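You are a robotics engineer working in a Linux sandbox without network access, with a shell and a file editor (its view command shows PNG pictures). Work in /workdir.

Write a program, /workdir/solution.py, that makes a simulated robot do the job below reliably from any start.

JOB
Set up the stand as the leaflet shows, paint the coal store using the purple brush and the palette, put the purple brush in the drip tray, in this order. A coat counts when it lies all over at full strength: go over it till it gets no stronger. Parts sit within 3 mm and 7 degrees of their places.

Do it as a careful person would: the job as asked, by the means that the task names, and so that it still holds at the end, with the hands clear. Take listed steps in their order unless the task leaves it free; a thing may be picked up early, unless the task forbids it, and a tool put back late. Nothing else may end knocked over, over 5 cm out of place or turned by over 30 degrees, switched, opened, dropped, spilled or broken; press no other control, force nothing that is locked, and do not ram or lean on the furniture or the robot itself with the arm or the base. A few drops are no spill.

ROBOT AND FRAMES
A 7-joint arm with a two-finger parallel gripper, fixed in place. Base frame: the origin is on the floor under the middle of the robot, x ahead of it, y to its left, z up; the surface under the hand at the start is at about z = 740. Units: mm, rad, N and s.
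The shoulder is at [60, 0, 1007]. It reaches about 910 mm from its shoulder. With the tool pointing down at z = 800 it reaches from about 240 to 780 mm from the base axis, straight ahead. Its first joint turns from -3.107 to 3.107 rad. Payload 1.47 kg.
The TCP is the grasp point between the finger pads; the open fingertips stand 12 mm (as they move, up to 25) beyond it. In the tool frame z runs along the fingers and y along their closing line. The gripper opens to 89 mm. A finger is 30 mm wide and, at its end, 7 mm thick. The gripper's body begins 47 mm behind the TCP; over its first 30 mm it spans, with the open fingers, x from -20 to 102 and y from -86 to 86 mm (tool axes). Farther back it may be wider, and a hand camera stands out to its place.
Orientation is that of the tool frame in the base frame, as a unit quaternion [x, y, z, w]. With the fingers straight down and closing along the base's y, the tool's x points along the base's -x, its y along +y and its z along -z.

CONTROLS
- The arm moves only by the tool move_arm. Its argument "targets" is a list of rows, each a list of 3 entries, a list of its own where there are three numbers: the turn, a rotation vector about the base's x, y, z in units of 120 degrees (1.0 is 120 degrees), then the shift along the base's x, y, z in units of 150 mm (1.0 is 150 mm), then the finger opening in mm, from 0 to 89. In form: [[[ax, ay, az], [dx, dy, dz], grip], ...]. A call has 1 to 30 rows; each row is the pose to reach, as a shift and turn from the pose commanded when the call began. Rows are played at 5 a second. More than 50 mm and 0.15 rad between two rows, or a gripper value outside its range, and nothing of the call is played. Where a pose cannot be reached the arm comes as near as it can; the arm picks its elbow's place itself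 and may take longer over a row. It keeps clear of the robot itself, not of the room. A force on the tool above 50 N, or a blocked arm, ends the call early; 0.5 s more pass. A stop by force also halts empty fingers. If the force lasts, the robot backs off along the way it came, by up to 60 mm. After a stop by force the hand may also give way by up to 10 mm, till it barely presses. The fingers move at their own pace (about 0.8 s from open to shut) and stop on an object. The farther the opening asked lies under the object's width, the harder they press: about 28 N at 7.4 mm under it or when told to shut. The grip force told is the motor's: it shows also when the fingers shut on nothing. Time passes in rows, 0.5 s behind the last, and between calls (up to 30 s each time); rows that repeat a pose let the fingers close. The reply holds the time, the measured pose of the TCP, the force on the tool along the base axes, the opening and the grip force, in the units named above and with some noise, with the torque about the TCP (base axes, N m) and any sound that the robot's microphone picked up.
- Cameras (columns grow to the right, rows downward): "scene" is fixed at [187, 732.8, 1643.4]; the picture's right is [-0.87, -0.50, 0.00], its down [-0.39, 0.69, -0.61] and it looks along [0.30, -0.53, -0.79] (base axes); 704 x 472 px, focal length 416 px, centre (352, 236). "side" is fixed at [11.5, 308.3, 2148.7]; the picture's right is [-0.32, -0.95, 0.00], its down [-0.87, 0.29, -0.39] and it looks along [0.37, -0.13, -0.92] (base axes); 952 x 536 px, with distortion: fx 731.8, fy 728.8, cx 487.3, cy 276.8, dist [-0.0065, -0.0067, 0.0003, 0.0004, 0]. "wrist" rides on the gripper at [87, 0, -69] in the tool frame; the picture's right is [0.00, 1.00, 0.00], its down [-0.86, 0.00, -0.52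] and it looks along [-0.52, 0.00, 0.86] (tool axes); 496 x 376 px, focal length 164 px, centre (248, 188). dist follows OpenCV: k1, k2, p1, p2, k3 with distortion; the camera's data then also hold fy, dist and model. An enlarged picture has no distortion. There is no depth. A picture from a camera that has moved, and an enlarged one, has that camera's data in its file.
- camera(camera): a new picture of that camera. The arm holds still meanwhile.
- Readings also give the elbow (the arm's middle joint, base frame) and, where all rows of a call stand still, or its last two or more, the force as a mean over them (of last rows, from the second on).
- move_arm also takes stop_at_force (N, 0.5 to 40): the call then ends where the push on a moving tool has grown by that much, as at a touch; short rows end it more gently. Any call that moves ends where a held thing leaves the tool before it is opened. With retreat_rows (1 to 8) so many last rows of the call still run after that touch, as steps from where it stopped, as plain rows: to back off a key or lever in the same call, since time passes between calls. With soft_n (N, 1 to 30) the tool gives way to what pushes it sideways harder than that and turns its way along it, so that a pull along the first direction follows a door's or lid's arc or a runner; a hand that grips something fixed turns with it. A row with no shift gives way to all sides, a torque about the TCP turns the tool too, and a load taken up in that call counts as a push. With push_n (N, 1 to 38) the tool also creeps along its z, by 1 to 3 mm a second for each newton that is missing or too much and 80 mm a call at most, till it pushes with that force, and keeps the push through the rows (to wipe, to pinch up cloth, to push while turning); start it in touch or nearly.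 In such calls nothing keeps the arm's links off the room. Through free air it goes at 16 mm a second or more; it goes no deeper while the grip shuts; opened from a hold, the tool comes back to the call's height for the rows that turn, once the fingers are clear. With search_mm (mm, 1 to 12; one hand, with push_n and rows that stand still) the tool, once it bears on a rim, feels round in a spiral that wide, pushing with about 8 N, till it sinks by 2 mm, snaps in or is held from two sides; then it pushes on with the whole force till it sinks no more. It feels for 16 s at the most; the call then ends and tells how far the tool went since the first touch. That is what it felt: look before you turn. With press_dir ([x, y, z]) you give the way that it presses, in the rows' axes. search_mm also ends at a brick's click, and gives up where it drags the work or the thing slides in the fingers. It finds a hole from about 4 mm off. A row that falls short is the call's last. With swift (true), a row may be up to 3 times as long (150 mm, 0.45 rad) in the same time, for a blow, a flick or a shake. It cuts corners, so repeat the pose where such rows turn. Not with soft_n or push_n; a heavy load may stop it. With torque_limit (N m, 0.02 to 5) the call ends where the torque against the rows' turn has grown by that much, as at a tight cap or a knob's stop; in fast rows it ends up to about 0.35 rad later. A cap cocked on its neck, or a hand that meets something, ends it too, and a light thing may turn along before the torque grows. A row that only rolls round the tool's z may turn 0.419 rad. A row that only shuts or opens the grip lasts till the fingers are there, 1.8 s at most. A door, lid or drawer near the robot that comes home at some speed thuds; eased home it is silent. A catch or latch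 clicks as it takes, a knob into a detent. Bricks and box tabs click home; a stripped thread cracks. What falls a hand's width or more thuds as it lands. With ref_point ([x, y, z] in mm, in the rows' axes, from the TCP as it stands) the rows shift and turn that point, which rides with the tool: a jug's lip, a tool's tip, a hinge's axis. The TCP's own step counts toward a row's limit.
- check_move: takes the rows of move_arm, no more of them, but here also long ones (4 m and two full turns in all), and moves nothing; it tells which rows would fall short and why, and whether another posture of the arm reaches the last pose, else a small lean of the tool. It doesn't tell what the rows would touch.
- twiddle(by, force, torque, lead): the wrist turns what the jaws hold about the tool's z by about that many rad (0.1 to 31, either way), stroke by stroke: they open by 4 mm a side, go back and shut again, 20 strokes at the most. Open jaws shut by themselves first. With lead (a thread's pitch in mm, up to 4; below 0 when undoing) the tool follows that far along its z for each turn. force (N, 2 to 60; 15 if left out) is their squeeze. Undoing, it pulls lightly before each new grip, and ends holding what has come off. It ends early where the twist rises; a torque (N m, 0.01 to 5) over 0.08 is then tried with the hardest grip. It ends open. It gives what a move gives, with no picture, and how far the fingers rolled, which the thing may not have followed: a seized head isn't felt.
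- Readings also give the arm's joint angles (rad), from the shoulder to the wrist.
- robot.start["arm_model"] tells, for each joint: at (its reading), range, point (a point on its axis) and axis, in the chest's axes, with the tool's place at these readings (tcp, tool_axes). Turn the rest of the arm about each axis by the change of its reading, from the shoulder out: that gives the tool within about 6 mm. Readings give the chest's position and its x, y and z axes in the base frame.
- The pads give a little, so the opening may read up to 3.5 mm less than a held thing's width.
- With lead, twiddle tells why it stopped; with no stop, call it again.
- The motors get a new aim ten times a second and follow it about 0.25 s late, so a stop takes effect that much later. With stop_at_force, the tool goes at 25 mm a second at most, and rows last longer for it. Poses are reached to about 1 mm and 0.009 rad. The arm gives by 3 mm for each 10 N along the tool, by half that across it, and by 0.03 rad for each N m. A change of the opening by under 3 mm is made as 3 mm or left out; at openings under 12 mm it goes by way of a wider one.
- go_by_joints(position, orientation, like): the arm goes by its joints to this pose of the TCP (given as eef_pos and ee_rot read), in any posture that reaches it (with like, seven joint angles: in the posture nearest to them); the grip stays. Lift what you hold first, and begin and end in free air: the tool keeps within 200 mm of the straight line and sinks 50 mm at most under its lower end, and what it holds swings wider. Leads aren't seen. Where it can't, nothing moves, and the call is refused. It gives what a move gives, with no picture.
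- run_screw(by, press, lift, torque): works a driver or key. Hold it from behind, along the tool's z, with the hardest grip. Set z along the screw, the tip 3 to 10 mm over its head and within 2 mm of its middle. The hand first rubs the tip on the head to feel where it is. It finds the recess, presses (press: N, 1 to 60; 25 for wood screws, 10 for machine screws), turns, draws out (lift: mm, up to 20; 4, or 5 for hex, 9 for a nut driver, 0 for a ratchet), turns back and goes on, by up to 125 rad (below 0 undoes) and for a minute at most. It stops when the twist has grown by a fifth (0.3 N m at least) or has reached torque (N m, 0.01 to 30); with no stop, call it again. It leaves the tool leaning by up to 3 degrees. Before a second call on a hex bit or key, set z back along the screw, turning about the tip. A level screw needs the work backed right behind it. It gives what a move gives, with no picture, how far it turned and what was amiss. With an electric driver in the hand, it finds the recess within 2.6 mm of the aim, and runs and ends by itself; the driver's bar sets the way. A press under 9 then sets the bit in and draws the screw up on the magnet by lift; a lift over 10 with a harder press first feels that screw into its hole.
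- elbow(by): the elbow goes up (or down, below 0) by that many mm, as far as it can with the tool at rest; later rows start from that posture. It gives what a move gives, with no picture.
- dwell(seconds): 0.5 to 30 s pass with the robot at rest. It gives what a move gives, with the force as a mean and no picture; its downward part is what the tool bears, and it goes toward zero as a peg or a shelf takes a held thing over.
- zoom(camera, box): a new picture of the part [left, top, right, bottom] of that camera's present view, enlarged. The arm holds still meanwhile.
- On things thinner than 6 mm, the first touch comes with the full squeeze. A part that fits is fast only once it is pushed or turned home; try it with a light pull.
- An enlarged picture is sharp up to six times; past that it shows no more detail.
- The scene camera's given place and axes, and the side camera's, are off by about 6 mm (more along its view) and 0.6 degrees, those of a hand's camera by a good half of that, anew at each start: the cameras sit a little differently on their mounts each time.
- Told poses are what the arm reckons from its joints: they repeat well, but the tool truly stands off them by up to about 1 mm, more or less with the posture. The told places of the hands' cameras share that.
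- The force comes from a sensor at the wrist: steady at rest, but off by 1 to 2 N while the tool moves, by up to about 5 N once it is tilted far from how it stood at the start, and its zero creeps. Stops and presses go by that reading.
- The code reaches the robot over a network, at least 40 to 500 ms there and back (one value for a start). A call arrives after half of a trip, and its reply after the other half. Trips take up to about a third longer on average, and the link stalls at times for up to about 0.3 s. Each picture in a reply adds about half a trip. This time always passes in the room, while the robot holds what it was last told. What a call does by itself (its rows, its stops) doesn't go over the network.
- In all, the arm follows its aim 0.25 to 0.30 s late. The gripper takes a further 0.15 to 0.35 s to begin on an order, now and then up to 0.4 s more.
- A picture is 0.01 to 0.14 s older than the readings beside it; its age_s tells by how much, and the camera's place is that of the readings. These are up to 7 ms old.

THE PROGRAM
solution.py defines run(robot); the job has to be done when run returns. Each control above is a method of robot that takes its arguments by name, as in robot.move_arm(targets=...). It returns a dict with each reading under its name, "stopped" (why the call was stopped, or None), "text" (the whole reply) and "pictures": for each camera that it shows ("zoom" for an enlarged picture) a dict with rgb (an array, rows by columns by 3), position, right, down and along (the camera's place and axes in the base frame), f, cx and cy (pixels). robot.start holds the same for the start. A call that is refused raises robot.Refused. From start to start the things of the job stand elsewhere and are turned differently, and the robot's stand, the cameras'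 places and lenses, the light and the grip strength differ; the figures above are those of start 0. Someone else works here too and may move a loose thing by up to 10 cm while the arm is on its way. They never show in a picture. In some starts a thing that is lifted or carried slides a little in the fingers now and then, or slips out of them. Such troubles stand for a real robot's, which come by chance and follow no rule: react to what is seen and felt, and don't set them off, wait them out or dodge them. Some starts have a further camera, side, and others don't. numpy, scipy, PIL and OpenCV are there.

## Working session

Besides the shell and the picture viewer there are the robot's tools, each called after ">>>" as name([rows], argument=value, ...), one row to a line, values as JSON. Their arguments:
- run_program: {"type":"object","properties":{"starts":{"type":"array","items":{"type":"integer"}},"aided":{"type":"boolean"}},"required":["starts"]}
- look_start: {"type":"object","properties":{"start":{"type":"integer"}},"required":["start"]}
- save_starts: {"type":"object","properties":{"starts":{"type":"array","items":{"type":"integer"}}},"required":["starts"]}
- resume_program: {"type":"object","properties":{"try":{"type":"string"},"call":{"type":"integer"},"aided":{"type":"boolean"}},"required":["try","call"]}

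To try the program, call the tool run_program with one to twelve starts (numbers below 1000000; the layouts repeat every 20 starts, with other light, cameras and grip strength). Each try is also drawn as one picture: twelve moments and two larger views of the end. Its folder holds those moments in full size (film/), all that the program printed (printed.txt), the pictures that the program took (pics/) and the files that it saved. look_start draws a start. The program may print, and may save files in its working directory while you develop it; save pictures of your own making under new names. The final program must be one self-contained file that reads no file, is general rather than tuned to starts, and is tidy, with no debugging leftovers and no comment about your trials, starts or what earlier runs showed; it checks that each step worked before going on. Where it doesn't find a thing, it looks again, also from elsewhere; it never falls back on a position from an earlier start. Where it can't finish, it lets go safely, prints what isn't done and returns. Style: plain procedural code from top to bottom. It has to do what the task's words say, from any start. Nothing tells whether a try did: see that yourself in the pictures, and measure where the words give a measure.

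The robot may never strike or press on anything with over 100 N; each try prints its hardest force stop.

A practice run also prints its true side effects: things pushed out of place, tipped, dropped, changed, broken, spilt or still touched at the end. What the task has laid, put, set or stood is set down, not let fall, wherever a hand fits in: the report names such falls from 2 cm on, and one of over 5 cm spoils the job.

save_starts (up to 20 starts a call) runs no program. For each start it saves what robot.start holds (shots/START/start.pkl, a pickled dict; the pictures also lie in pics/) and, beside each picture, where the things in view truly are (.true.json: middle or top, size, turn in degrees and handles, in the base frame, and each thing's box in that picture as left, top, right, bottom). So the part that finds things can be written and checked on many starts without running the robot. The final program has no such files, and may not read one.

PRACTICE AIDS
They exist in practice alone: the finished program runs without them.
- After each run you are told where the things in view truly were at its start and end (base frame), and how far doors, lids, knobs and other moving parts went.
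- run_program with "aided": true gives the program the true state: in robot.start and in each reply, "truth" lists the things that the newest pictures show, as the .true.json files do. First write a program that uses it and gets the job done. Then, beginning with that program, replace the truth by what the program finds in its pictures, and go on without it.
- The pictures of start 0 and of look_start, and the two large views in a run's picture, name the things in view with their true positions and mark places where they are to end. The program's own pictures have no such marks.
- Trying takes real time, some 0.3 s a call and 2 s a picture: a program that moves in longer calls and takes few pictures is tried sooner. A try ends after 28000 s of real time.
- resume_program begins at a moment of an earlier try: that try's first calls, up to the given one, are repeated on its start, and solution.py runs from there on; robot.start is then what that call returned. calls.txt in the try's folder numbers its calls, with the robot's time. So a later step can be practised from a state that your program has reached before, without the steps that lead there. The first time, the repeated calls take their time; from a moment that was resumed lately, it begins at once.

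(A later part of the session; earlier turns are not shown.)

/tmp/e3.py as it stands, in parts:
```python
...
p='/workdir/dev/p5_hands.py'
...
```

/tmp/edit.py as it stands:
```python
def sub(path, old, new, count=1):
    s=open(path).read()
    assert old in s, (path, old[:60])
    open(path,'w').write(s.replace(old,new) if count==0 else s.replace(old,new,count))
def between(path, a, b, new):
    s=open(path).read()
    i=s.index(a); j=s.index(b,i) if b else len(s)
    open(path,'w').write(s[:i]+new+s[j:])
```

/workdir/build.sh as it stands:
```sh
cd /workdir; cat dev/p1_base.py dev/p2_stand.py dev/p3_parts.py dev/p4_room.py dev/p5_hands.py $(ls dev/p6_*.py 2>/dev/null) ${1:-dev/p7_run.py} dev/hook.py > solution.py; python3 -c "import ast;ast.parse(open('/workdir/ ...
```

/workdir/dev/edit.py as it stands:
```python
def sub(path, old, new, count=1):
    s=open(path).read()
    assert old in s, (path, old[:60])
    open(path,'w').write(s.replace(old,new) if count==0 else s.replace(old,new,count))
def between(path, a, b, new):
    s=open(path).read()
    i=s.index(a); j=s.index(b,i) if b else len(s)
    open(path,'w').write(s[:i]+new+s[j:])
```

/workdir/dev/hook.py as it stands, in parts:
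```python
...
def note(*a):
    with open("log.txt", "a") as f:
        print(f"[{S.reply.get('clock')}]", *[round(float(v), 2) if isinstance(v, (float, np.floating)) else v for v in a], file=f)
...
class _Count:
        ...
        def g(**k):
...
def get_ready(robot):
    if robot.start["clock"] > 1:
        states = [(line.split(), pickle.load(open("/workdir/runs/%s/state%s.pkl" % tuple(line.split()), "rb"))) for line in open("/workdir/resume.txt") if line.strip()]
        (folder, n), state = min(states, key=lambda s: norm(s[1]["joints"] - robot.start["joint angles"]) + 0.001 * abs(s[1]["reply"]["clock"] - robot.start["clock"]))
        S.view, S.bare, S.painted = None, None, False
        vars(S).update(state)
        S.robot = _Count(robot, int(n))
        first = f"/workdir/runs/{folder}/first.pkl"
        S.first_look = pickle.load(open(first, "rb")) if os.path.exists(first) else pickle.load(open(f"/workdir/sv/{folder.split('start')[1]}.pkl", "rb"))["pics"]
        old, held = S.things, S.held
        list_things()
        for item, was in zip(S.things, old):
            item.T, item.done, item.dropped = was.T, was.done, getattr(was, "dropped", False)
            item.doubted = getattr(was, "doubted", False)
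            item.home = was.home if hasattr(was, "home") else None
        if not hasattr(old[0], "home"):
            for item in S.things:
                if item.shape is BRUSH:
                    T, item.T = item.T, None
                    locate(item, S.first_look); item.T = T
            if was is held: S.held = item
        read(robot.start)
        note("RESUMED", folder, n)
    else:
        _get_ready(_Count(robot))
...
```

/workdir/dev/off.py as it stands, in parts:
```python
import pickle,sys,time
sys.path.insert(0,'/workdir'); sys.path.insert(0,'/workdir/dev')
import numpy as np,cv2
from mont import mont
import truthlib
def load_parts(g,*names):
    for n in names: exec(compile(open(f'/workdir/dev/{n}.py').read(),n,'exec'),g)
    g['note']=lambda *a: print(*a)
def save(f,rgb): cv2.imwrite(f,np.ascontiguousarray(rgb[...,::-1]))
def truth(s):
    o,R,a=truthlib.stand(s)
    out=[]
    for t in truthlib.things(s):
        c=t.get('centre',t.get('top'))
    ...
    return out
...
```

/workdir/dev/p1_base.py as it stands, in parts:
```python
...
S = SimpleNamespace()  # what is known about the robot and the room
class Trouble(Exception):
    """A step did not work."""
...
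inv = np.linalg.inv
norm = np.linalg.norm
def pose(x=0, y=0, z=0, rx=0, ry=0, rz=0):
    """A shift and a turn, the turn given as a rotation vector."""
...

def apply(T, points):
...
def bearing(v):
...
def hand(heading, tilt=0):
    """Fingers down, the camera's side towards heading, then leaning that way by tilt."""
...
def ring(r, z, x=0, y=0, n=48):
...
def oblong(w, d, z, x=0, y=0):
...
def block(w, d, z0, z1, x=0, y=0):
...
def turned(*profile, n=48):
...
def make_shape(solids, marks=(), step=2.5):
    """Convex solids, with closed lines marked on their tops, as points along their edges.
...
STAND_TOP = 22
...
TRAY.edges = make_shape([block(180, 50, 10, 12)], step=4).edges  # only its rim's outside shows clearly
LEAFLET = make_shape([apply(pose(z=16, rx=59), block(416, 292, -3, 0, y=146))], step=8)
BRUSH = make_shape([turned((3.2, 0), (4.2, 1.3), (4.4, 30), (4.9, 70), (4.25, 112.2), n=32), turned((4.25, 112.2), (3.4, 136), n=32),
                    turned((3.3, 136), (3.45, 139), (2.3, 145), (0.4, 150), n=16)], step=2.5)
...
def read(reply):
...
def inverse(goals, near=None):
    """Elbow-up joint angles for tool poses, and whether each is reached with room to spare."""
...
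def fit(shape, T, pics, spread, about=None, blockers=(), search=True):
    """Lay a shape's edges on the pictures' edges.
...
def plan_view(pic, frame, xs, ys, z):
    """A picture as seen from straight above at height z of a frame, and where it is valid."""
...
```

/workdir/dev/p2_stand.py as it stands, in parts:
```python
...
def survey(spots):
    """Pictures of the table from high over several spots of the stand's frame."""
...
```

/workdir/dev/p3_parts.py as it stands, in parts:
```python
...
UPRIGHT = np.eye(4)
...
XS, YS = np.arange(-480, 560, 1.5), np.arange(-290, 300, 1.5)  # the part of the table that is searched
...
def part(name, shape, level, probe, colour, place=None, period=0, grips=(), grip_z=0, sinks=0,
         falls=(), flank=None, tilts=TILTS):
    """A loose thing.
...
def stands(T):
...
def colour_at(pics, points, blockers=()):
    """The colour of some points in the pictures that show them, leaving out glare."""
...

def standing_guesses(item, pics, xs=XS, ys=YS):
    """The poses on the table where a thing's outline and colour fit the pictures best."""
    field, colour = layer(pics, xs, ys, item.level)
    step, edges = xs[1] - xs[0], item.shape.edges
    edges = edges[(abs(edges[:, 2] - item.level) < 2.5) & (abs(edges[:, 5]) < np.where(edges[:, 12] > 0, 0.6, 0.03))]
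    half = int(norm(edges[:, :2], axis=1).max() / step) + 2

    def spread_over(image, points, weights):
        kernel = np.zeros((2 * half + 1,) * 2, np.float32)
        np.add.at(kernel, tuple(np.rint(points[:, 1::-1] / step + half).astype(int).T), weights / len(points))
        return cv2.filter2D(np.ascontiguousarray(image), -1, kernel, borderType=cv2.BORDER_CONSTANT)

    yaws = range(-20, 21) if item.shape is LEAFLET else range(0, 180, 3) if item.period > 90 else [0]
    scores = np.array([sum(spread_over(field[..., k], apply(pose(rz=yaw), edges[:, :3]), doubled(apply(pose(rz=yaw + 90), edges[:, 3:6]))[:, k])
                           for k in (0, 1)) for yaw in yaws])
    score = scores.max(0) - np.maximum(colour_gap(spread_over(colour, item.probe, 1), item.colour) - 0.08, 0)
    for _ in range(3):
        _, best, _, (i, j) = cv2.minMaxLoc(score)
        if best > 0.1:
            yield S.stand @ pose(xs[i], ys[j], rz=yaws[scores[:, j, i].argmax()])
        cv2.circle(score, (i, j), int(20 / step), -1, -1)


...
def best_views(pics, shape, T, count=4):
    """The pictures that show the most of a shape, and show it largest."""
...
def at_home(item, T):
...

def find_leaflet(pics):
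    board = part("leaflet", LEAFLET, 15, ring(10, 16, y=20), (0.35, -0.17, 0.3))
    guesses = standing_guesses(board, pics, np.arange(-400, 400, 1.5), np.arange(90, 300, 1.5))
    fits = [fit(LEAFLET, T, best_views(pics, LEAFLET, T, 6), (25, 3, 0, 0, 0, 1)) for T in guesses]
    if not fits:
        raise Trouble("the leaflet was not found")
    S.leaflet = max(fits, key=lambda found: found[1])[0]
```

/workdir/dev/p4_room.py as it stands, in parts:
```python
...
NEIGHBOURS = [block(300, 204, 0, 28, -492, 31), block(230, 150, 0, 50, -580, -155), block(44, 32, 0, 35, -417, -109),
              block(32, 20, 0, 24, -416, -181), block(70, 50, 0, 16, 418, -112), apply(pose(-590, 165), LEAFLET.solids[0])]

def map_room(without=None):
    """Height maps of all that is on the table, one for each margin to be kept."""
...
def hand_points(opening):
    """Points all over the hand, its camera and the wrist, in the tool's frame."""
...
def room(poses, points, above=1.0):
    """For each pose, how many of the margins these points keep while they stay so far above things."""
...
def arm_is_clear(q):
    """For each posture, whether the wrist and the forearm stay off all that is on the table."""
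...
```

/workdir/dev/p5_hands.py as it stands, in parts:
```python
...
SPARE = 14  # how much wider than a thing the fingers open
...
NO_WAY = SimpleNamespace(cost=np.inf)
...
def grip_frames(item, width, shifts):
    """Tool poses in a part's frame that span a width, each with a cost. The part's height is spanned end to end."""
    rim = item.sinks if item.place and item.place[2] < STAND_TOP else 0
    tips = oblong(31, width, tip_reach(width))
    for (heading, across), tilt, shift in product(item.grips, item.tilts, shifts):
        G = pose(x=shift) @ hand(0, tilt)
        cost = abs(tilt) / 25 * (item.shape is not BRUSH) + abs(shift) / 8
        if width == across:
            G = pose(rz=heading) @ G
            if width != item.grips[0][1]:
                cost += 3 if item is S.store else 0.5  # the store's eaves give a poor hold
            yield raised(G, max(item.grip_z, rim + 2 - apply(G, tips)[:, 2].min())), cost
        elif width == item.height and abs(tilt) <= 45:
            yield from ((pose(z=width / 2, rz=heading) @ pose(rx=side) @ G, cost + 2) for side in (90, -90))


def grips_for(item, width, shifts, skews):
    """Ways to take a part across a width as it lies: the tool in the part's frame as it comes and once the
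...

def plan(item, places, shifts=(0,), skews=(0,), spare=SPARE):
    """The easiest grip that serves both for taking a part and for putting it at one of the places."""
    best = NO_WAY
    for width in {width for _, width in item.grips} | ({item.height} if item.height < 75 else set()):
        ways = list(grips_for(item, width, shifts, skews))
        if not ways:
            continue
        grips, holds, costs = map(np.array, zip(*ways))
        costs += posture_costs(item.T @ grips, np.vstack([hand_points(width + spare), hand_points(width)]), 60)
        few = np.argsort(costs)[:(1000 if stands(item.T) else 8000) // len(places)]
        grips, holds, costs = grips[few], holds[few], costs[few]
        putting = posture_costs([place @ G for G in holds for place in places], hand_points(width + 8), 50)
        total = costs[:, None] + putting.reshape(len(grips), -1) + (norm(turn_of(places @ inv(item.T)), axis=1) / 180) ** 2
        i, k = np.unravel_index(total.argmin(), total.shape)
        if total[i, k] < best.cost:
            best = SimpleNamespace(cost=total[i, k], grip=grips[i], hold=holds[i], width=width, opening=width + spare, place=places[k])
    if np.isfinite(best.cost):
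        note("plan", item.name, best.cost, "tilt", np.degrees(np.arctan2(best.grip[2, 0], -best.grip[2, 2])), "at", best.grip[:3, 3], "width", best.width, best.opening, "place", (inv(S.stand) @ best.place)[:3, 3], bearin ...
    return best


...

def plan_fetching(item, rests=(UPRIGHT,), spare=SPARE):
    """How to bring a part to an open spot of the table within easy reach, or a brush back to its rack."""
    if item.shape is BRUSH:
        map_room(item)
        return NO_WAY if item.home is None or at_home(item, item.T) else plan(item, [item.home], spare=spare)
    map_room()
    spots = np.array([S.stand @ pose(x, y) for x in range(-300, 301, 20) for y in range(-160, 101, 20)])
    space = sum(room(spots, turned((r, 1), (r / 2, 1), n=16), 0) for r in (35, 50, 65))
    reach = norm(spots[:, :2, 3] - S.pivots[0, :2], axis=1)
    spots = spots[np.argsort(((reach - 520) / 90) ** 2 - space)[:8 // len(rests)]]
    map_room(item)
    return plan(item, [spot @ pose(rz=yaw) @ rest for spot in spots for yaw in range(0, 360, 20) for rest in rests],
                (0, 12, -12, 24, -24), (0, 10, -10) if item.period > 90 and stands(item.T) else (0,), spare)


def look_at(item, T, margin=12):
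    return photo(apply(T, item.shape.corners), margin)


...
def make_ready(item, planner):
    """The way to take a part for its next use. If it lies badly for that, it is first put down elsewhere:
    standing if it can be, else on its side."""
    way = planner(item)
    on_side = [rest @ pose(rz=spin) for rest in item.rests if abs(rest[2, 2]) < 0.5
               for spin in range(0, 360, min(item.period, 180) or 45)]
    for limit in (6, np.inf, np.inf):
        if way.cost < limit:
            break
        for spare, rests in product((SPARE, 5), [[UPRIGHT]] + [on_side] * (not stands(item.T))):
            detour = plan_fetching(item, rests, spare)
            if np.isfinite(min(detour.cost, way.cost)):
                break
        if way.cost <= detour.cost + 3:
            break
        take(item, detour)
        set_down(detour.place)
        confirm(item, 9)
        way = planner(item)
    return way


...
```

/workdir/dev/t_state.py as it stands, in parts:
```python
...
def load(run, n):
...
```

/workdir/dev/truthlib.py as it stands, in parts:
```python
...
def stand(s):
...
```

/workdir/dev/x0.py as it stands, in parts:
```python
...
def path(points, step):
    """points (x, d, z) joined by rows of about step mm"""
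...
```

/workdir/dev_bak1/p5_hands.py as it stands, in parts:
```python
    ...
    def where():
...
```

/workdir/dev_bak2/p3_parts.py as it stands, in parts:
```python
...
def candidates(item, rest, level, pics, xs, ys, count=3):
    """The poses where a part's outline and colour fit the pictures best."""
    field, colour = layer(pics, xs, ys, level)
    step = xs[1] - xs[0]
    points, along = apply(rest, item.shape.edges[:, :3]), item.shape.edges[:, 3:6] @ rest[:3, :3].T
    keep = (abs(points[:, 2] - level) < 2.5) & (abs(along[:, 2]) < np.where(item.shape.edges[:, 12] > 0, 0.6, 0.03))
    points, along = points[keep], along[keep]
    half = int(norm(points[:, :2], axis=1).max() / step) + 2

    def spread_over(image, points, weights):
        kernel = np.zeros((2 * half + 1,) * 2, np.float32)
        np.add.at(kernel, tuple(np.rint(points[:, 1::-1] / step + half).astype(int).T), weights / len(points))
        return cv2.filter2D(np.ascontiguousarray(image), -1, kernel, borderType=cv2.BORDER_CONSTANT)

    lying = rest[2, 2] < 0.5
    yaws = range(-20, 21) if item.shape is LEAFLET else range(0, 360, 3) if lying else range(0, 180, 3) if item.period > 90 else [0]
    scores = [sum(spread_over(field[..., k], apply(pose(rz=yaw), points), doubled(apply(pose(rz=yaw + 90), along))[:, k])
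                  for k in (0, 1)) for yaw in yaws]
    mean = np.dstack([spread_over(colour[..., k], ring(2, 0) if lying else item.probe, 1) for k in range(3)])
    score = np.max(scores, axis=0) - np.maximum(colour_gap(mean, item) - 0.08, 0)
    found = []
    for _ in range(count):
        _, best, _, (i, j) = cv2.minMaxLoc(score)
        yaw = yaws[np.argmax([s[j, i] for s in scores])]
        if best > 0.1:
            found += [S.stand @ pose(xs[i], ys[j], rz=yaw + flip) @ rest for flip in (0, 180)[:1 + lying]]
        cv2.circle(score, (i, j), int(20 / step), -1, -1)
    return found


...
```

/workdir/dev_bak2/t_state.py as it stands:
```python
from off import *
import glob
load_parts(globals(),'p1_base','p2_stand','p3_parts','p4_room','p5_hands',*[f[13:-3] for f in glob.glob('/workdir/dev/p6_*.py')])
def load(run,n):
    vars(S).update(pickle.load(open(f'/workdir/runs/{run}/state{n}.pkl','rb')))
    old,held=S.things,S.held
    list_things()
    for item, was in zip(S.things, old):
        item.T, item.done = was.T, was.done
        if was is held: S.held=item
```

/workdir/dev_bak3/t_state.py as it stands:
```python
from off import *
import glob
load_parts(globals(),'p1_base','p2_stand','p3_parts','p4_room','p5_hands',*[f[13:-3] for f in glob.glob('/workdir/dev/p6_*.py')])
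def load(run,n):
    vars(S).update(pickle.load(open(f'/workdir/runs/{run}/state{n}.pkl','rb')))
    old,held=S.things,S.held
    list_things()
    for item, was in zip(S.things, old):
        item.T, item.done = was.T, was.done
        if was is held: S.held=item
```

View /workdir/tmp_m.png

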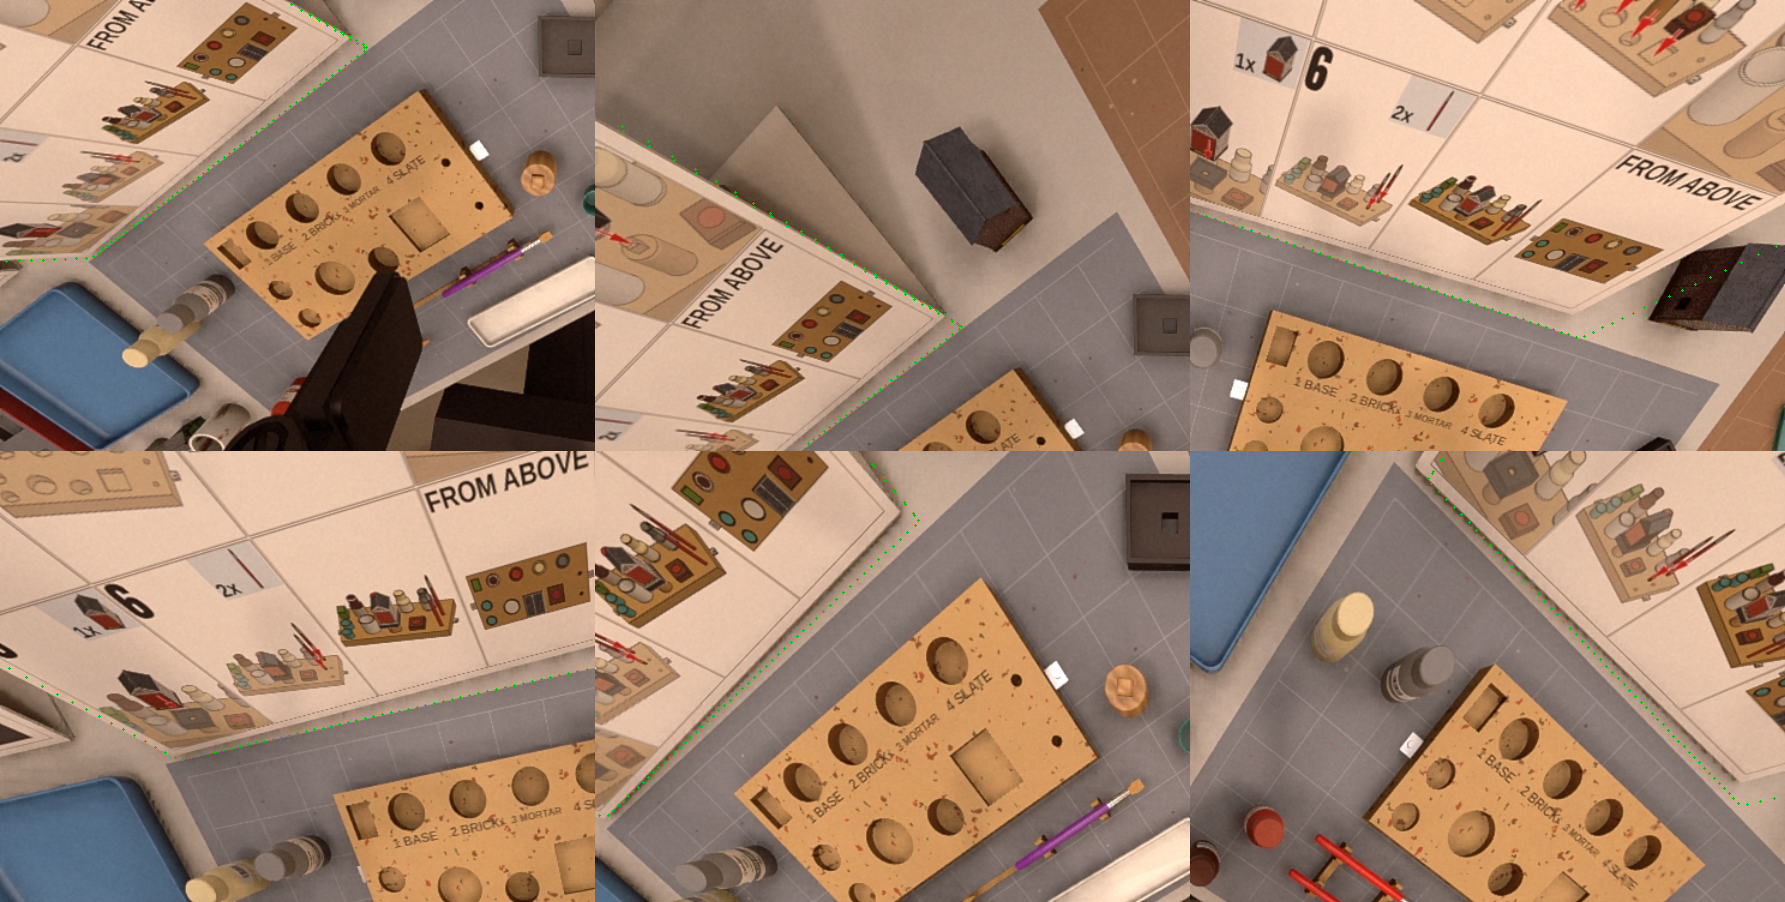

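```bash
cd /workdir/dev; ls ../sv | tr '\n' ' '; cat > t_leaf.py <<'EOF'
from t_state import *
import time
def sets():
    for k in range(20):
        f=f'/workdir/sv/{k}.pkl'
        if os.path.exists(f):
            d=pickle.load(open(f,'rb')); yield k,d
for k,d in sets():
    if k==0: print(d.keys())
    vars(S).update({a:b for a,b in d.items() if a!='pics'}); pics=d['pics']
    S.wood = colour_at(pics, apply(S.stand, np.linspace([-140, -72, STAND_TOP], [140, -72, STAND_TOP])))
    t=time.time()
    board = part("leaflet", LEAFLET, 15, ring(10, 16, y=20), (0.35, -0.17, 0.3))
    guesses = list(standing_guesses(board, pics, np.arange(-400, 400, 1.5), np.arange(90, 300, 1.5)))
    fits=[]
    for T in guesses:
        views=best_views(pics, LEAFLET, T, 6)
        for dy in (0,10,20,30):
            fits.append(fit(LEAFLET, T@pose(y=dy), views, (40, 7, 0, 0, 0, 4)))
    out=[]
    for T,sh in sorted(fits,key=lambda f:-f[1]):
        L=inv(S.stand)@T; v=np.r_[L[:2,3],bearing(L[:,0])]
        if all(abs(v-u)[1]>4 or abs(v-u)[0]>8 for u,_ in out): out.append((v,sh))
    print(k, [(inv(S.stand)@T)[:2,3].round().tolist() for T in guesses[:1]], ' '.join(f'{v.round(0)} {sh:.2f}' for v,sh in out[:3]), round(time.time()-t))
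EOF
python3 t_leaf.py
```

```text
0.pkl 1.pkl 10.pkl 11.pkl 12.pkl 13.pkl 14.pkl 15.pkl 16.pkl 17.pkl 18.pkl 19.pkl 2.pkl 3.pkl 4.pkl 5.pkl 6.pkl 7.pkl 8.pkl 9.pkl l0.pkl l1.pkl l10.pkl l11.pkl l12.pkl l13.pkl l14.pkl l15.pkl l16.pkl l17.pkl l18.pkl l19.pkl l2.pkl l3.pkl l4.pkl l5.pkl l6.pkl l7.pkl l8.pkl l9.pkl m.png shape_beaker.png shape_cradle.png shape_cup.png shape_handle.png shape_palette.png shape_pot.png shape_sponge.png shape_store.png dict_keys(['cal', 'pics', 'leaflet', 'stand', 'mount'])
0 [[-36.0, 152.0]] [-38. 156.   5.] 0.62 [-37. 161.   5.] 0.62 [-44. 176.  -0.] 0.35 3
1 [[-31.0, 150.0]] [-34. 159.  -2.] 0.77 [-32. 154.  -2.] 0.75 [-42. 159.  -4.] 0.56 3
2 [[4.0, 165.0]] [ -1. 172.  -2.] 0.68 [  8. 172.  -2.] 0.61 [  9. 167.  -2.] 0.61 3
3 [[89.0, 184.0]] [ 96. 184.  -3.] 0.66 [ 93. 213.  -1.] 0.39 [ 97. 193.  -1.] 0.39 3
4 [[92.0, 174.0]] [104. 189.  13.] 0.66 [ 94. 186.  13.] 0.62 [100. 180.  13.] 0.51 3
5 [[34.0, 162.0]] [ 37. 166.  -1.] 0.76 [ 27. 172.  -3.] 0.50 [ 23. 201.  -2.] 0.48 3
6 [[50.0, 162.0]] [ 56. 169.  -4.] 0.75 [ 56. 174.  -4.] 0.74 [ 48. 170.  -4.] 0.62 3
7 [[-84.0, 132.0]] [-73. 133.  -0.] 0.61 [-81. 144.   1.] 0.61 [-92. 151.  -1.] 0.39 3
8 [[-56.0, 154.0]] [-52. 166.  -7.] 0.62 [-61. 167.  -7.] 0.59 [-57. 155.  -7.] 0.58 3
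9 [[-2.0, 169.0]] [ -4. 177.  -2.] 0.67 [ -4. 183.  -2.] 0.59 [ -5. 172.  -2.] 0.58 3
10 [[-25.0, 174.0]] [-26. 185.  10.] 0.69 [-26. 181.  10.] 0.62 [-27. 175.  10.] 0.59 3
11 [[18.0, 180.0]] [ 19. 191.  -0.] 0.54 [ 21. 184.   0.] 0.53 [ 35. 213.  -1.] 0.36 3
12 [[-55.0, 105.0]] [-58. 107.   4.] 0.53 [-47. 111.   5.] 0.48 [-57. 124.   0.] 0.40 3
13 [[38.0, 168.0]] [ 48. 172.   9.] 0.45 [ 47. 167.  10.] 0.44 [ 44. 177.  11.] 0.42 3
14 [[-55.0, 174.0]] [-54. 181. -11.] 0.56 [-52. 187. -11.] 0.52 [-58. 196. -15.] 0.27 3
15 [[-65.0, 172.0]] [-67. 179.   4.] 0.78 [-64. 174.   4.] 0.78 [-74. 173.   4.] 0.69 3
16 [[46.0, 186.0]] [ 50. 191. -11.] 0.69 [ 48. 186. -12.] 0.68 [ 46. 198. -11.] 0.67 3
17 [[-73.0, 146.0]] [-83. 152.  -3.] 0.65 [-76. 156.  -3.] 0.62 [-73. 152.  -3.] 0.62 3
18 [[62.0, 168.0]] [ 81. 179.  -7.] 0.67 [ 79. 174.  -7.] 0.63 [ 67. 172.  -6.] 0.50 3
19 [[58.0, 160.0]] [ 66. 173.  -4.] 0.74 [ 66. 168.  -5.] 0.73 [ 66. 195.  -2.] 0.40 3
```

```bash
cd /workdir/dev; cat > t_leaf2.py <<'EOF'
from t_state import *
from scipy.optimize import minimize
outs=[]
for k,(x,y,yaw) in {5:(37,166,-1.3),1:(-33,157,-2)}.items():
    d=pickle.load(open(f'/workdir/sv/{k}.pkl','rb')); S.stand=d['stand']; pics=d['pics']+d['cal']
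    T=S.stand@pose(x,y,rz=yaw)
    views=best_views(pics,LEAFLET,T,8)
    xs,ys=np.arange(-230,230,0.6),np.arange(-30,200,0.6)
    def rect(p):
        F=T@pose(y=p[0],z=16)@pose(rz=p[2])@pose(rx=p[1])
        return [plan_view(pic,F,xs,ys,0) for pic in views]
    def cost(p):
        R=rect(p); g=[]
        for im,v in R:
            a=cv2.cvtColor(im,cv2.COLOR_RGB2GRAY).astype(np.float32); a=cv2.GaussianBlur(a,(0,0),2)-cv2.GaussianBlur(a,(0,0),8)
            m=v&(ys[:,None]>10)&(abs(xs)<195); g.append((a*m,m))
        num=den=0
        for i in range(len(g)):
            for j in range(i):
                m=g[i][1]&g[j][1]; num+=(g[i][0]*g[j][0])[m].sum(); den+=(g[i][0]**2+g[j][0]**2)[m].sum()/2
        return -num/den
    r=minimize(cost,[0,59,0],method='Nelder-Mead',options=dict(initial_simplex=[[0,59,0],[5,59,0],[0,62,0],[0,59,1.5]],xatol=.1,fatol=1e-3))
    print(k,r.x,r.fun)
    R=rect(r.x); im=np.nanmedian([np.where(v[...,None],i,np.nan) for i,v in R],0); im=np.nan_to_num(im).astype(np.uint8)[::-1,:,::-1].copy()
    for yy in range(-20,200,20): cv2.putText(im,str(yy),(0,int((ys[-1]-yy)/.6)+4),0,.35,(255,0,0)); im[int((ys[-1]-yy)/.6),25:35]=(255,0,0)
    for xx in range(-200,201,50): cv2.putText(im,str(xx),(int((xx+230)/.6),12),0,.35,(255,0,0)); im[:20,int((xx+230)/.6)]=(255,0,0)
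    outs.append(cv2.resize(im,None,fx=1.7,fy=1.7,interpolation=cv2.INTER_CUBIC))
cv2.imwrite('/workdir/tmp_m.png',np.vstack(outs))
EOF
python3 t_leaf2.py 2>&1 | grep -v -i warn
```

```text
  R=rect(r.x); im=np.nanmedian([np.where(v[...,None],i,np.nan) for i,v in R],0); im=np.nan_to_num(im).astype(np.uint8)[::-1,:,::-1].copy()
5 [ 8.75 59.93 -0.09] -0.8752635717391968
1 [ 5.89 60.21 -0.18] -0.8999629616737366
```

View /workdir/tmp_m.png

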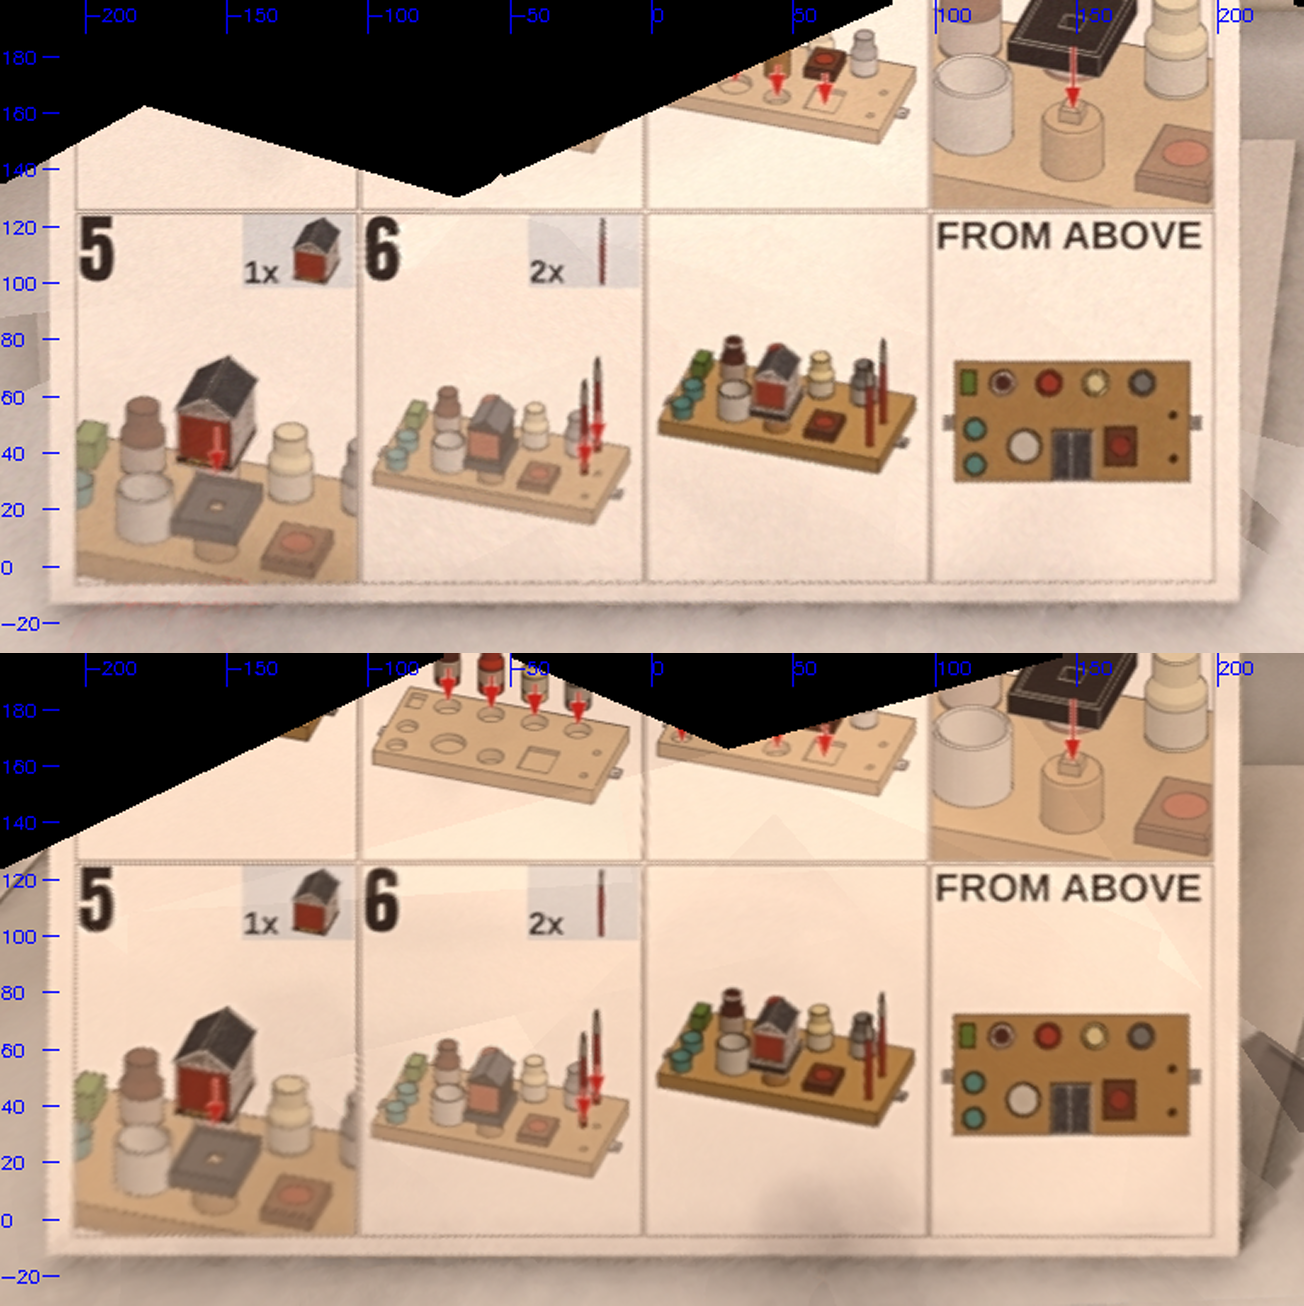

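```bash
cd /workdir && cat > /tmp/e4.py <<'EOF'
import sys; sys.path.insert(0,'/workdir/dev')
from edit import *
sub('/workdir/dev/p1_base.py','LEAFLET = make_shape([apply(pose(z=16, rx=59), block(416, 292, -3, 0, y=146))], step=8)',
'''SHEET = pose(z=5, rx=60)
LEAFLET = make_shape([apply(SHEET, block(420, 297, -3, 0, y=148.5))],
                     [apply(SHEET, oblong(w, d, 0, x, y)) for w, d, x, y in ((402, 131, 0, 72.5), (201, 131, 0, 72.5), (83, 42.5, 151, 63.7))], step=6)''')
sub('/workdir/dev/p4_room.py','pose(-590, 165)','pose(-590, 159)')
between('/workdir/dev/p3_parts.py','def find_leaflet(',None,'''def find_leaflet(pics):
    board = part("leaflet", LEAFLET, 5, ring(10, 16, y=20), (0.35, -0.17, 0.3))
    guesses = standing_guesses(board, pics, np.arange(-400, 400, 1.5), np.arange(90, 300, 1.5))
    fits = [fit(LEAFLET, T @ pose(x, y), views, (20, 7, 0, 0, 0, 3))
            for T in guesses for views in [best_views(pics, LEAFLET, T, 6)] for x, y in product((-15, 15), (-10, 0, 10, 20))]
    S.leaflet, share = max(fits, key=lambda found: found[1], default=(None, 0))
    note("leaflet", share, [round(f[1], 2) for f in fits])
    if share < 0.25:
        raise Trouble("the leaflet was not found")
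''')
EOF
python3 /tmp/e4.py; sh build.sh; cd dev; cat > t_leaf.py <<'EOF'
from t_state import *
import time
s.note=lambda *a: print(round(a[1],2), sorted(a[2])[::-1][:9], end=' ')
for k in range(20):
    d=pickle.load(open(f'/workdir/sv/{k}.pkl','rb')); S.stand=d['stand']; pics=d['pics']
    S.wood = colour_at(pics, apply(S.stand, np.linspace([-140, -72, STAND_TOP], [140, -72, STAND_TOP])))
    t=time.time(); print(k,end=' ')
    find_leaflet(pics+d['cal'])
    L=inv(S.stand)@S.leaflet; print(L[:2,3].round(1), round(bearing(L[:,0]),1), round(time.time()-t))
EOF
python3 t_leaf.py
```

```text
0 0.78 [0.78, 0.77, 0.77, 0.77, 0.77, 0.57, 0.29, 0.28, 0.27] [-35.  159.1] 4.7 9
1 0.75 [0.75, 0.75, 0.75, 0.75, 0.75, 0.75, 0.75, 0.75, 0.75] [-36.6 157. ] -2.2 8
2 0.81 [0.81, 0.81, 0.81, 0.81, 0.81, 0.81, 0.37, 0.37, 0.36] [  4.3 175.2] -1.7 8
3 0.84 [0.84, 0.83, 0.83, 0.83, 0.83, 0.83, 0.4, 0.39, 0.39] [ 89.8 188.1] -3.1 7
4 0.79 [0.79, 0.79, 0.79, 0.79, 0.79, 0.79, 0.79, 0.71, 0.6] [ 95.9 184.6] 13.4 8
5 0.78 [0.78, 0.77, 0.77, 0.77, 0.77, 0.77, 0.44, 0.42, 0.41] [ 34.3 168.9] -1.3 9
6 0.84 [0.84, 0.84, 0.84, 0.82, 0.82, 0.82, 0.82, 0.82, 0.82] [ 53.6 172.4] -4.4 9
7 0.76 [0.76, 0.75, 0.75, 0.74, 0.74, 0.73, 0.73, 0.73, 0.73] [-85.7 145.9] 1.7 9
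8 0.78 [0.78, 0.78, 0.78, 0.78, 0.78, 0.78, 0.78, 0.78, 0.78] [-54.1 163.5] -6.9 9
9 0.79 [0.79, 0.79, 0.78, 0.78, 0.78, 0.78, 0.78, 0.78, 0.78] [ -2.  180.6] -1.6 10
10 0.75 [0.75, 0.75, 0.74, 0.74, 0.74, 0.73, 0.73, 0.73, 0.73] [-23.7 183.2] 10.1 9
11 0.65 [0.65, 0.65, 0.65, 0.65, 0.64, 0.64, 0.63, 0.63, 0.62] [ 25.8 189.8] -0.4 8
12 0.75 [0.75, 0.75, 0.75, 0.75, 0.75, 0.74, 0.74, 0.74, 0.74] [-55.3 107.5] 4.0 9
13 0.76 [0.76, 0.76, 0.76, 0.76, 0.76, 0.76, 0.75, 0.67, 0.64] [ 42.1 173.4] 9.9 7
14 0.65 [0.65, 0.65, 0.64, 0.64, 0.61, 0.6, 0.6, 0.6, 0.6] [-54.1 183.9] -11.2 9
15 0.89 [0.89, 0.89, 0.88, 0.88, 0.88, 0.88, 0.88, 0.88, 0.88] [-69.3 176.9] 4.1 9
16 0.83 [0.83, 0.82, 0.82, 0.82, 0.82, 0.82, 0.82, 0.82, 0.82] [ 52.8 194.5] -11.6 9
17 0.81 [0.81, 0.8, 0.8, 0.8, 0.8, 0.8, 0.8, 0.8, 0.8] [-78.2 153.9] -2.8 8
18 0.33 [0.33, 0.32, 0.32, 0.32, 0.31, 0.31, 0.31, 0.29, 0.28] [-77.4 130.5] -0.0 7
19 0.8 [0.8, 0.8, 0.8, 0.8, 0.8, 0.79, 0.79, 0.79, 0.77] [ 63.6 170.9] -4.5 7
```

```bash
cd /workdir && cat > /tmp/e5.py <<'EOF'
import sys; sys.path.insert(0,'/workdir/dev')
from edit import *
p='/workdir/dev/p3_parts.py'
sub(p,'def standing_guesses(item, pics, xs=XS, ys=YS):','def standing_guesses(item, pics, count=3, xs=XS, ys=YS):')
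sub(p,'''    for _ in range(3):
        _, best, _, (i, j) = cv2.minMaxLoc(score)''','''    for _ in range(count):
        _, best, _, (i, j) = cv2.minMaxLoc(score)''')
between(p,'def find_leaflet(',None,'''def find_leaflet(pics):
    board = part("leaflet", LEAFLET, 5, ring(10, 16, y=20), (0.35, -0.17, 0.3))
    for T in standing_guesses(board, pics, 40, np.arange(-400, 400, 1.5), np.arange(80, 300, 1.5)):
        views = best_views(pics, LEAFLET, T, 6)
        fits = [fit(LEAFLET, T @ pose(x, y), views, (20, 7, 0, 0, 0, 3)) for x, y in product((-15, 15), (-5, 5, 15))]
        S.leaflet, share = max(fits, key=lambda found: found[1])
        note("leaflet", share, [round(f[1], 2) for f in fits])
        if share > 0.52:
            return
    raise Trouble("the leaflet was not found")
''')
EOF
python3 /tmp/e5.py; sh build.sh; cd dev; sed -i 's/s.note=.*/s.note=lambda *a: print(round(a[1],2), end=" ")/' t_leaf.py; python3 t_leaf.py; python3 - <<'EOF'
from t_state import *
import time
load('037_start7', 423)
find_leaflet(S.first_look)
item=S.store
on_side = [rest @ pose(rz=spin) for rest in item.rests if abs(rest[2, 2]) < 0.5 for spin in range(0, 360, min(item.period, 180) or 45)]
for spare, rests in product((SPARE, 5), [[UPRIGHT], on_side]):
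    t=time.time(); w=plan_fetching(item, rests, spare); print(spare, len(rests), w.cost, time.time()-t)
EOF
```

```text
0 0.23 0.77 [-35.  159.2] 4.7 7
1 0.75 [-36.6 157. ] -2.2 3
2 0.37 0.36 0.34 0.81 [  4.3 175.2] -1.7 9
3 0.4 0.4 0.39 0.39 0.34 0.32 0.32 0.84 [ 89.8 188.1] -3.1 13
4 0.35 0.32 0.34 0.79 [ 95.9 184.7] 13.4 7
5 0.77 [ 34.3 168.9] -1.3 3
6 0.82 [ 53.6 172.5] -4.4 3
7 0.74 [-85.7 146.3] 1.6 3
8 0.79 [-54.1 163.6] -6.9 4
9 0.78 [ -2.  180.6] -1.7 3
10 0.75 [-24.3 183.9] 9.8 3
11 0.65 [ 25.8 189.8] -0.4 3
12 0.75 [-55.1 107.7] 3.9 3
13 0.76 [ 42.1 173.4] 9.9 3
14 0.6 [-54.2 183.6] -11.1 3
15 0.88 [-69.4 176.9] 4.1 3
16 0.82 [ 52.8 194.6] -11.6 3
17 0.82 [-78.4 153.9] -2.8 3
18 0.33 0.32 0.32 0.31 0.82 [ 72.8 177.5] -6.6 11
19 0.8 [ 63.6 170.9] -4.5 3
leaflet 0.74 [0.72, 0.74, 0.73, 0.72, 0.73, 0.74]
14 1 inf 12.049747705459595
14 4 inf 11.639416456222534
5 1 inf 10.416041612625122
5 4 inf 8.37318754196167
```

```bash
cd /workdir && cat > /tmp/e6.py <<'EOF'
import sys; sys.path.insert(0,'/workdir/dev')
from edit import *
p='/workdir/dev/p5_hands.py'
sub(p,'''    for (heading, across), tilt, shift in product(item.grips, item.tilts, shifts):
        G = pose(x=shift) @ hand(0, tilt)
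        cost = abs(tilt) / 25 * (item.shape is not BRUSH) + abs(shift) / 8
''','''    for (heading, across), tilt, (shift, back) in product(item.grips, item.tilts, shifts):
        G = pose(x=shift) @ hand(0, tilt) @ pose(z=-back)
        cost = abs(tilt) / 25 * (item.shape is not BRUSH) + (abs(shift) + back) / 8
''')
sub(p,'def plan(item, places, shifts=(0,), skews=(0,), spare=SPARE):','def plan(item, places, shifts=((0, 0),), skews=(0,), spare=SPARE):')
between(p,'def plan_fetching(','def look_at(','''def plan_fetching(item, rests=(UPRIGHT,), tight=False):
    """How to bring a part to an open spot of the table within easy reach, or a brush back to its rack.
    In a tight corner the fingers open less and may take it with their very tips."""
    spare, backs = (5, (0, 7, 14)) if tight else (SPARE, (0,))
    if item.shape is BRUSH:
        map_room(item)
        return NO_WAY if item.home is None or at_home(item, item.T) else plan(item, [item.home], spare=spare)
    map_room()
    spots = np.array([S.stand @ pose(x, y) for x in range(-300, 301, 20) for y in range(-160, 101, 20)])
    space = sum(room(spots, turned((r, 1), (r / 2, 1), n=16), 0) for r in (35, 50, 65))
    reach = norm(spots[:, :2, 3] - S.pivots[0, :2], axis=1)
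    spots = spots[np.argsort(((reach - 520) / 90) ** 2 - space)[:8 // len(rests)]]
    map_room(item)
    return plan(item, [spot @ pose(rz=yaw) @ rest for spot in spots for yaw in range(0, 360, 20) for rest in rests],
                list(product((0, 12, -12, 24, -24), backs)), (0, 10, -10) if item.period > 90 and stands(item.T) else (0,), spare)


''')
sub(p,'''        for spare, rests in product((SPARE, 5), [[UPRIGHT]] + [on_side] * (not stands(item.T))):
            detour = plan_fetching(item, rests, spare)''','''        for tight, rests in product((False, True), [[UPRIGHT]] + [on_side] * (not stands(item.T))):
            detour = plan_fetching(item, rests, tight)''')
EOF
python3 /tmp/e6.py; sh build.sh; cd dev; python3 - <<'EOF'
from t_state import *
import time
load('037_start7', 423)
find_leaflet(S.first_look)
item=S.store
on_side = [rest @ pose(rz=spin) for rest in item.rests if abs(rest[2, 2]) < 0.5 for spin in range(0, 360, min(item.period, 180) or 45)]
t=time.time(); w=plan_fetching(item, on_side, True); print(w.cost, time.time()-t)
map_room(item)
ways=list(grips_for(item,item.height,list(product((0,12,-12,24,-24),(0,7,14))),(0,)))
G=np.array([w[0] for w in ways]); P=item.T@G
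r=room(P,np.vstack([hand_points(item.height+5),hand_points(item.height)]))
print(len(ways), np.bincount(r))
q,ok=inverse(P[r>0]); print(ok, arm_is_clear(q)); print(q.round(2)[:6])
EOF
```

```text
leaflet 0.74 [0.72, 0.74, 0.73, 0.72, 0.73, 0.74]
plan coal store 11.29 tilt 13.11 at [-13.52  15.62  33.65] width 67.3 72.3 place [311.6  -88.5   23.09] -160.0
11.289040719199324 7.265285015106201
346 [339   2   2   2   1]
[False False False False False  True  True] [ True  True  True  True  True  True  True]
[[ 0.67  0.78 -0.15  1.47  0.17  0.91  2.85]
 [ 0.67  0.74 -0.14  1.54  0.16  0.88  2.85]
 [ 0.67  0.83 -0.16  1.39  0.18  0.94  2.85]
 [ 0.68  1.01 -0.2   1.05  0.16  1.36  2.85]
 [ 0.67  1.01 -0.2   1.03  0.16  1.38  2.85]
 [ 0.54  0.64  0.02  1.81  0.13  0.44 -0.26]]
```

```bash
cd /workdir && cat > /tmp/e7.py <<'EOF'
import sys; sys.path.insert(0,'/workdir/dev')
from edit import *
p='/workdir/dev/p3_parts.py'
between(p,'def find_leaflet(',None,'''def find_leaflet(pics):
    board = part("leaflet", LEAFLET, 5, ring(10, 16, y=20), (0.35, -0.17, 0.3))
    for spots in ([], [(-120, 130), (120, 130)]):
        pics = pics + survey(spots)
        for T in standing_guesses(board, pics, 40, np.arange(-400, 400, 1.5), np.arange(80, 300, 1.5)):
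            views = best_views(pics, LEAFLET, T, 6)
            fits = [fit(LEAFLET, T @ pose(x, y), views, (20, 7, 0, 0, 0, 3)) for x, y in product((-15, 15), (-5, 5, 15))]
            S.leaflet, share = max(fits, key=lambda found: found[1])
            note("leaflet", share, [round(f[1], 2) for f in fits])
            if share > 0.5:
                return
    raise Trouble("the leaflet was not found")
''')
sub('/workdir/dev/hook.py','''        read(robot.start)
        note("RESUMED"''','''        read(robot.start)
        if int(folder[:3]) < 38: find_leaflet(S.first_look)
        note("RESUMED"''')
sub('/workdir/dev/hook.py','''            if was is held: S.held = item
        read''','''        S.held = next((item for item, was in zip(S.things, old) if was is held), None)
        read''')
EOF
python3 /tmp/e7.py; sh build.sh; grep CHECKPOINT runs/037_start13/log.txt | sed -n 9,12p | tr '\n' ' '; grep CHECKPOINT runs/037_start8/log.txt | tail -4 | tr '\n' ' '; printf '037_start7 380\n' > resume.txt; cat resume.txt
```

```text
[382.2] CHECKPOINT 226 0 [422.0] CHECKPOINT 248 0 [460.8] CHECKPOINT 270 0 [657.3] CHECKPOINT 385 1 [573.5] CHECKPOINT 330 0 [614.6] CHECKPOINT 352 0 [1241.7] CHECKPOINT 639 1 [1844.8] CHECKPOINT 912 0 037_start7 380
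```

>>> resume_program(try="037_start7", call=380, aided=true)

```text
start 7: the program ran to its end; ended at 1363 s after 334 calls; force stops 0; side effects: none; picture: runs/038_start7/film.png
truly, at the start (base frame, mm): stubby brown paint pot middle [117.0, 367.0, 775.0], turned 33.0 degrees; stubby red paint pot middle [181.0, 390.0, 775.0], turned 132.0 degrees; stubby cream paint pot middle [263.0, 531.0, 775.0], turned 179.0 degrees; stubby grey paint pot middle [320.0, 489.0, 775.0], turned 29.0 degrees; thimble cup middle [532.0, 78.0, 753.0], turned -102.0 degrees; thimble cup middle [487.0, 21.0, 753.0], turned -27.0 degrees; brush washing beaker middle [106.0, 487.0, 764.0], turned 39.0 degrees; dabbing sponge middle [56.0, 454.0, 755.0], turned 172.0 degrees; wooden painting handle middle [552.0, 142.0, 768.0], turned 98.0 degrees; model cradle middle [676.0, 134.0, 747.0], turned 12.0 degrees; coal store middle [740.0, 309.0, 774.0], turned -41.0 degrees; palette middle [622.0, 53.0, 749.0], turned -63.0 degrees; red round brush middle [255.0, 286.0, 756.0], turned 46.0 degrees; red round brush middle [284.0, 315.0, 756.0], turned 46.0 degrees; purple brush middle [430.0, 170.0, 756.0], turned 46.0 degrees; drip tray top [385.0, 112.0, 744.0], turned -47.0 degrees
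truly, at the end (base frame, mm): stubby brown paint pot middle [415.0, 422.0, 783.0], turned 78.0 degrees; stubby red paint pot middle [457.0, 380.0, 783.0], turned 132.0 degrees; stubby cream paint pot middle [500.0, 337.0, 783.0], turned 179.0 degrees; stubby grey paint pot middle [542.0, 295.0, 783.0], turned 29.0 degrees; thimble cup middle [347.0, 405.0, 767.0], turned -102.0 degrees; thimble cup middle [314.0, 373.0, 767.0], turned -13.0 degrees; brush washing beaker middle [377.0, 344.0, 776.0], turned 8.0 degrees; dabbing sponge middle [384.0, 454.0, 769.0], turned 135.0 degrees; wooden painting handle middle [413.0, 292.0, 773.0], turned 134.0 degrees; model cradle middle [413.0, 292.0, 800.0], turned -46.0 degrees; coal store middle [413.0, 292.0, 837.0], turned -46.0 degrees; palette middle [465.0, 257.0, 765.0], turned -45.0 degrees; red round brush middle [541.0, 237.0, 819.0], turned 178.0 degrees; red round brush middle [501.0, 198.0, 819.0], turned 116.0 degrees; purple brush middle [385.0, 112.0, 749.0], turned 41.0 degrees; drip tray top [385.0, 112.0, 744.0], turned -47.0 degrees
```

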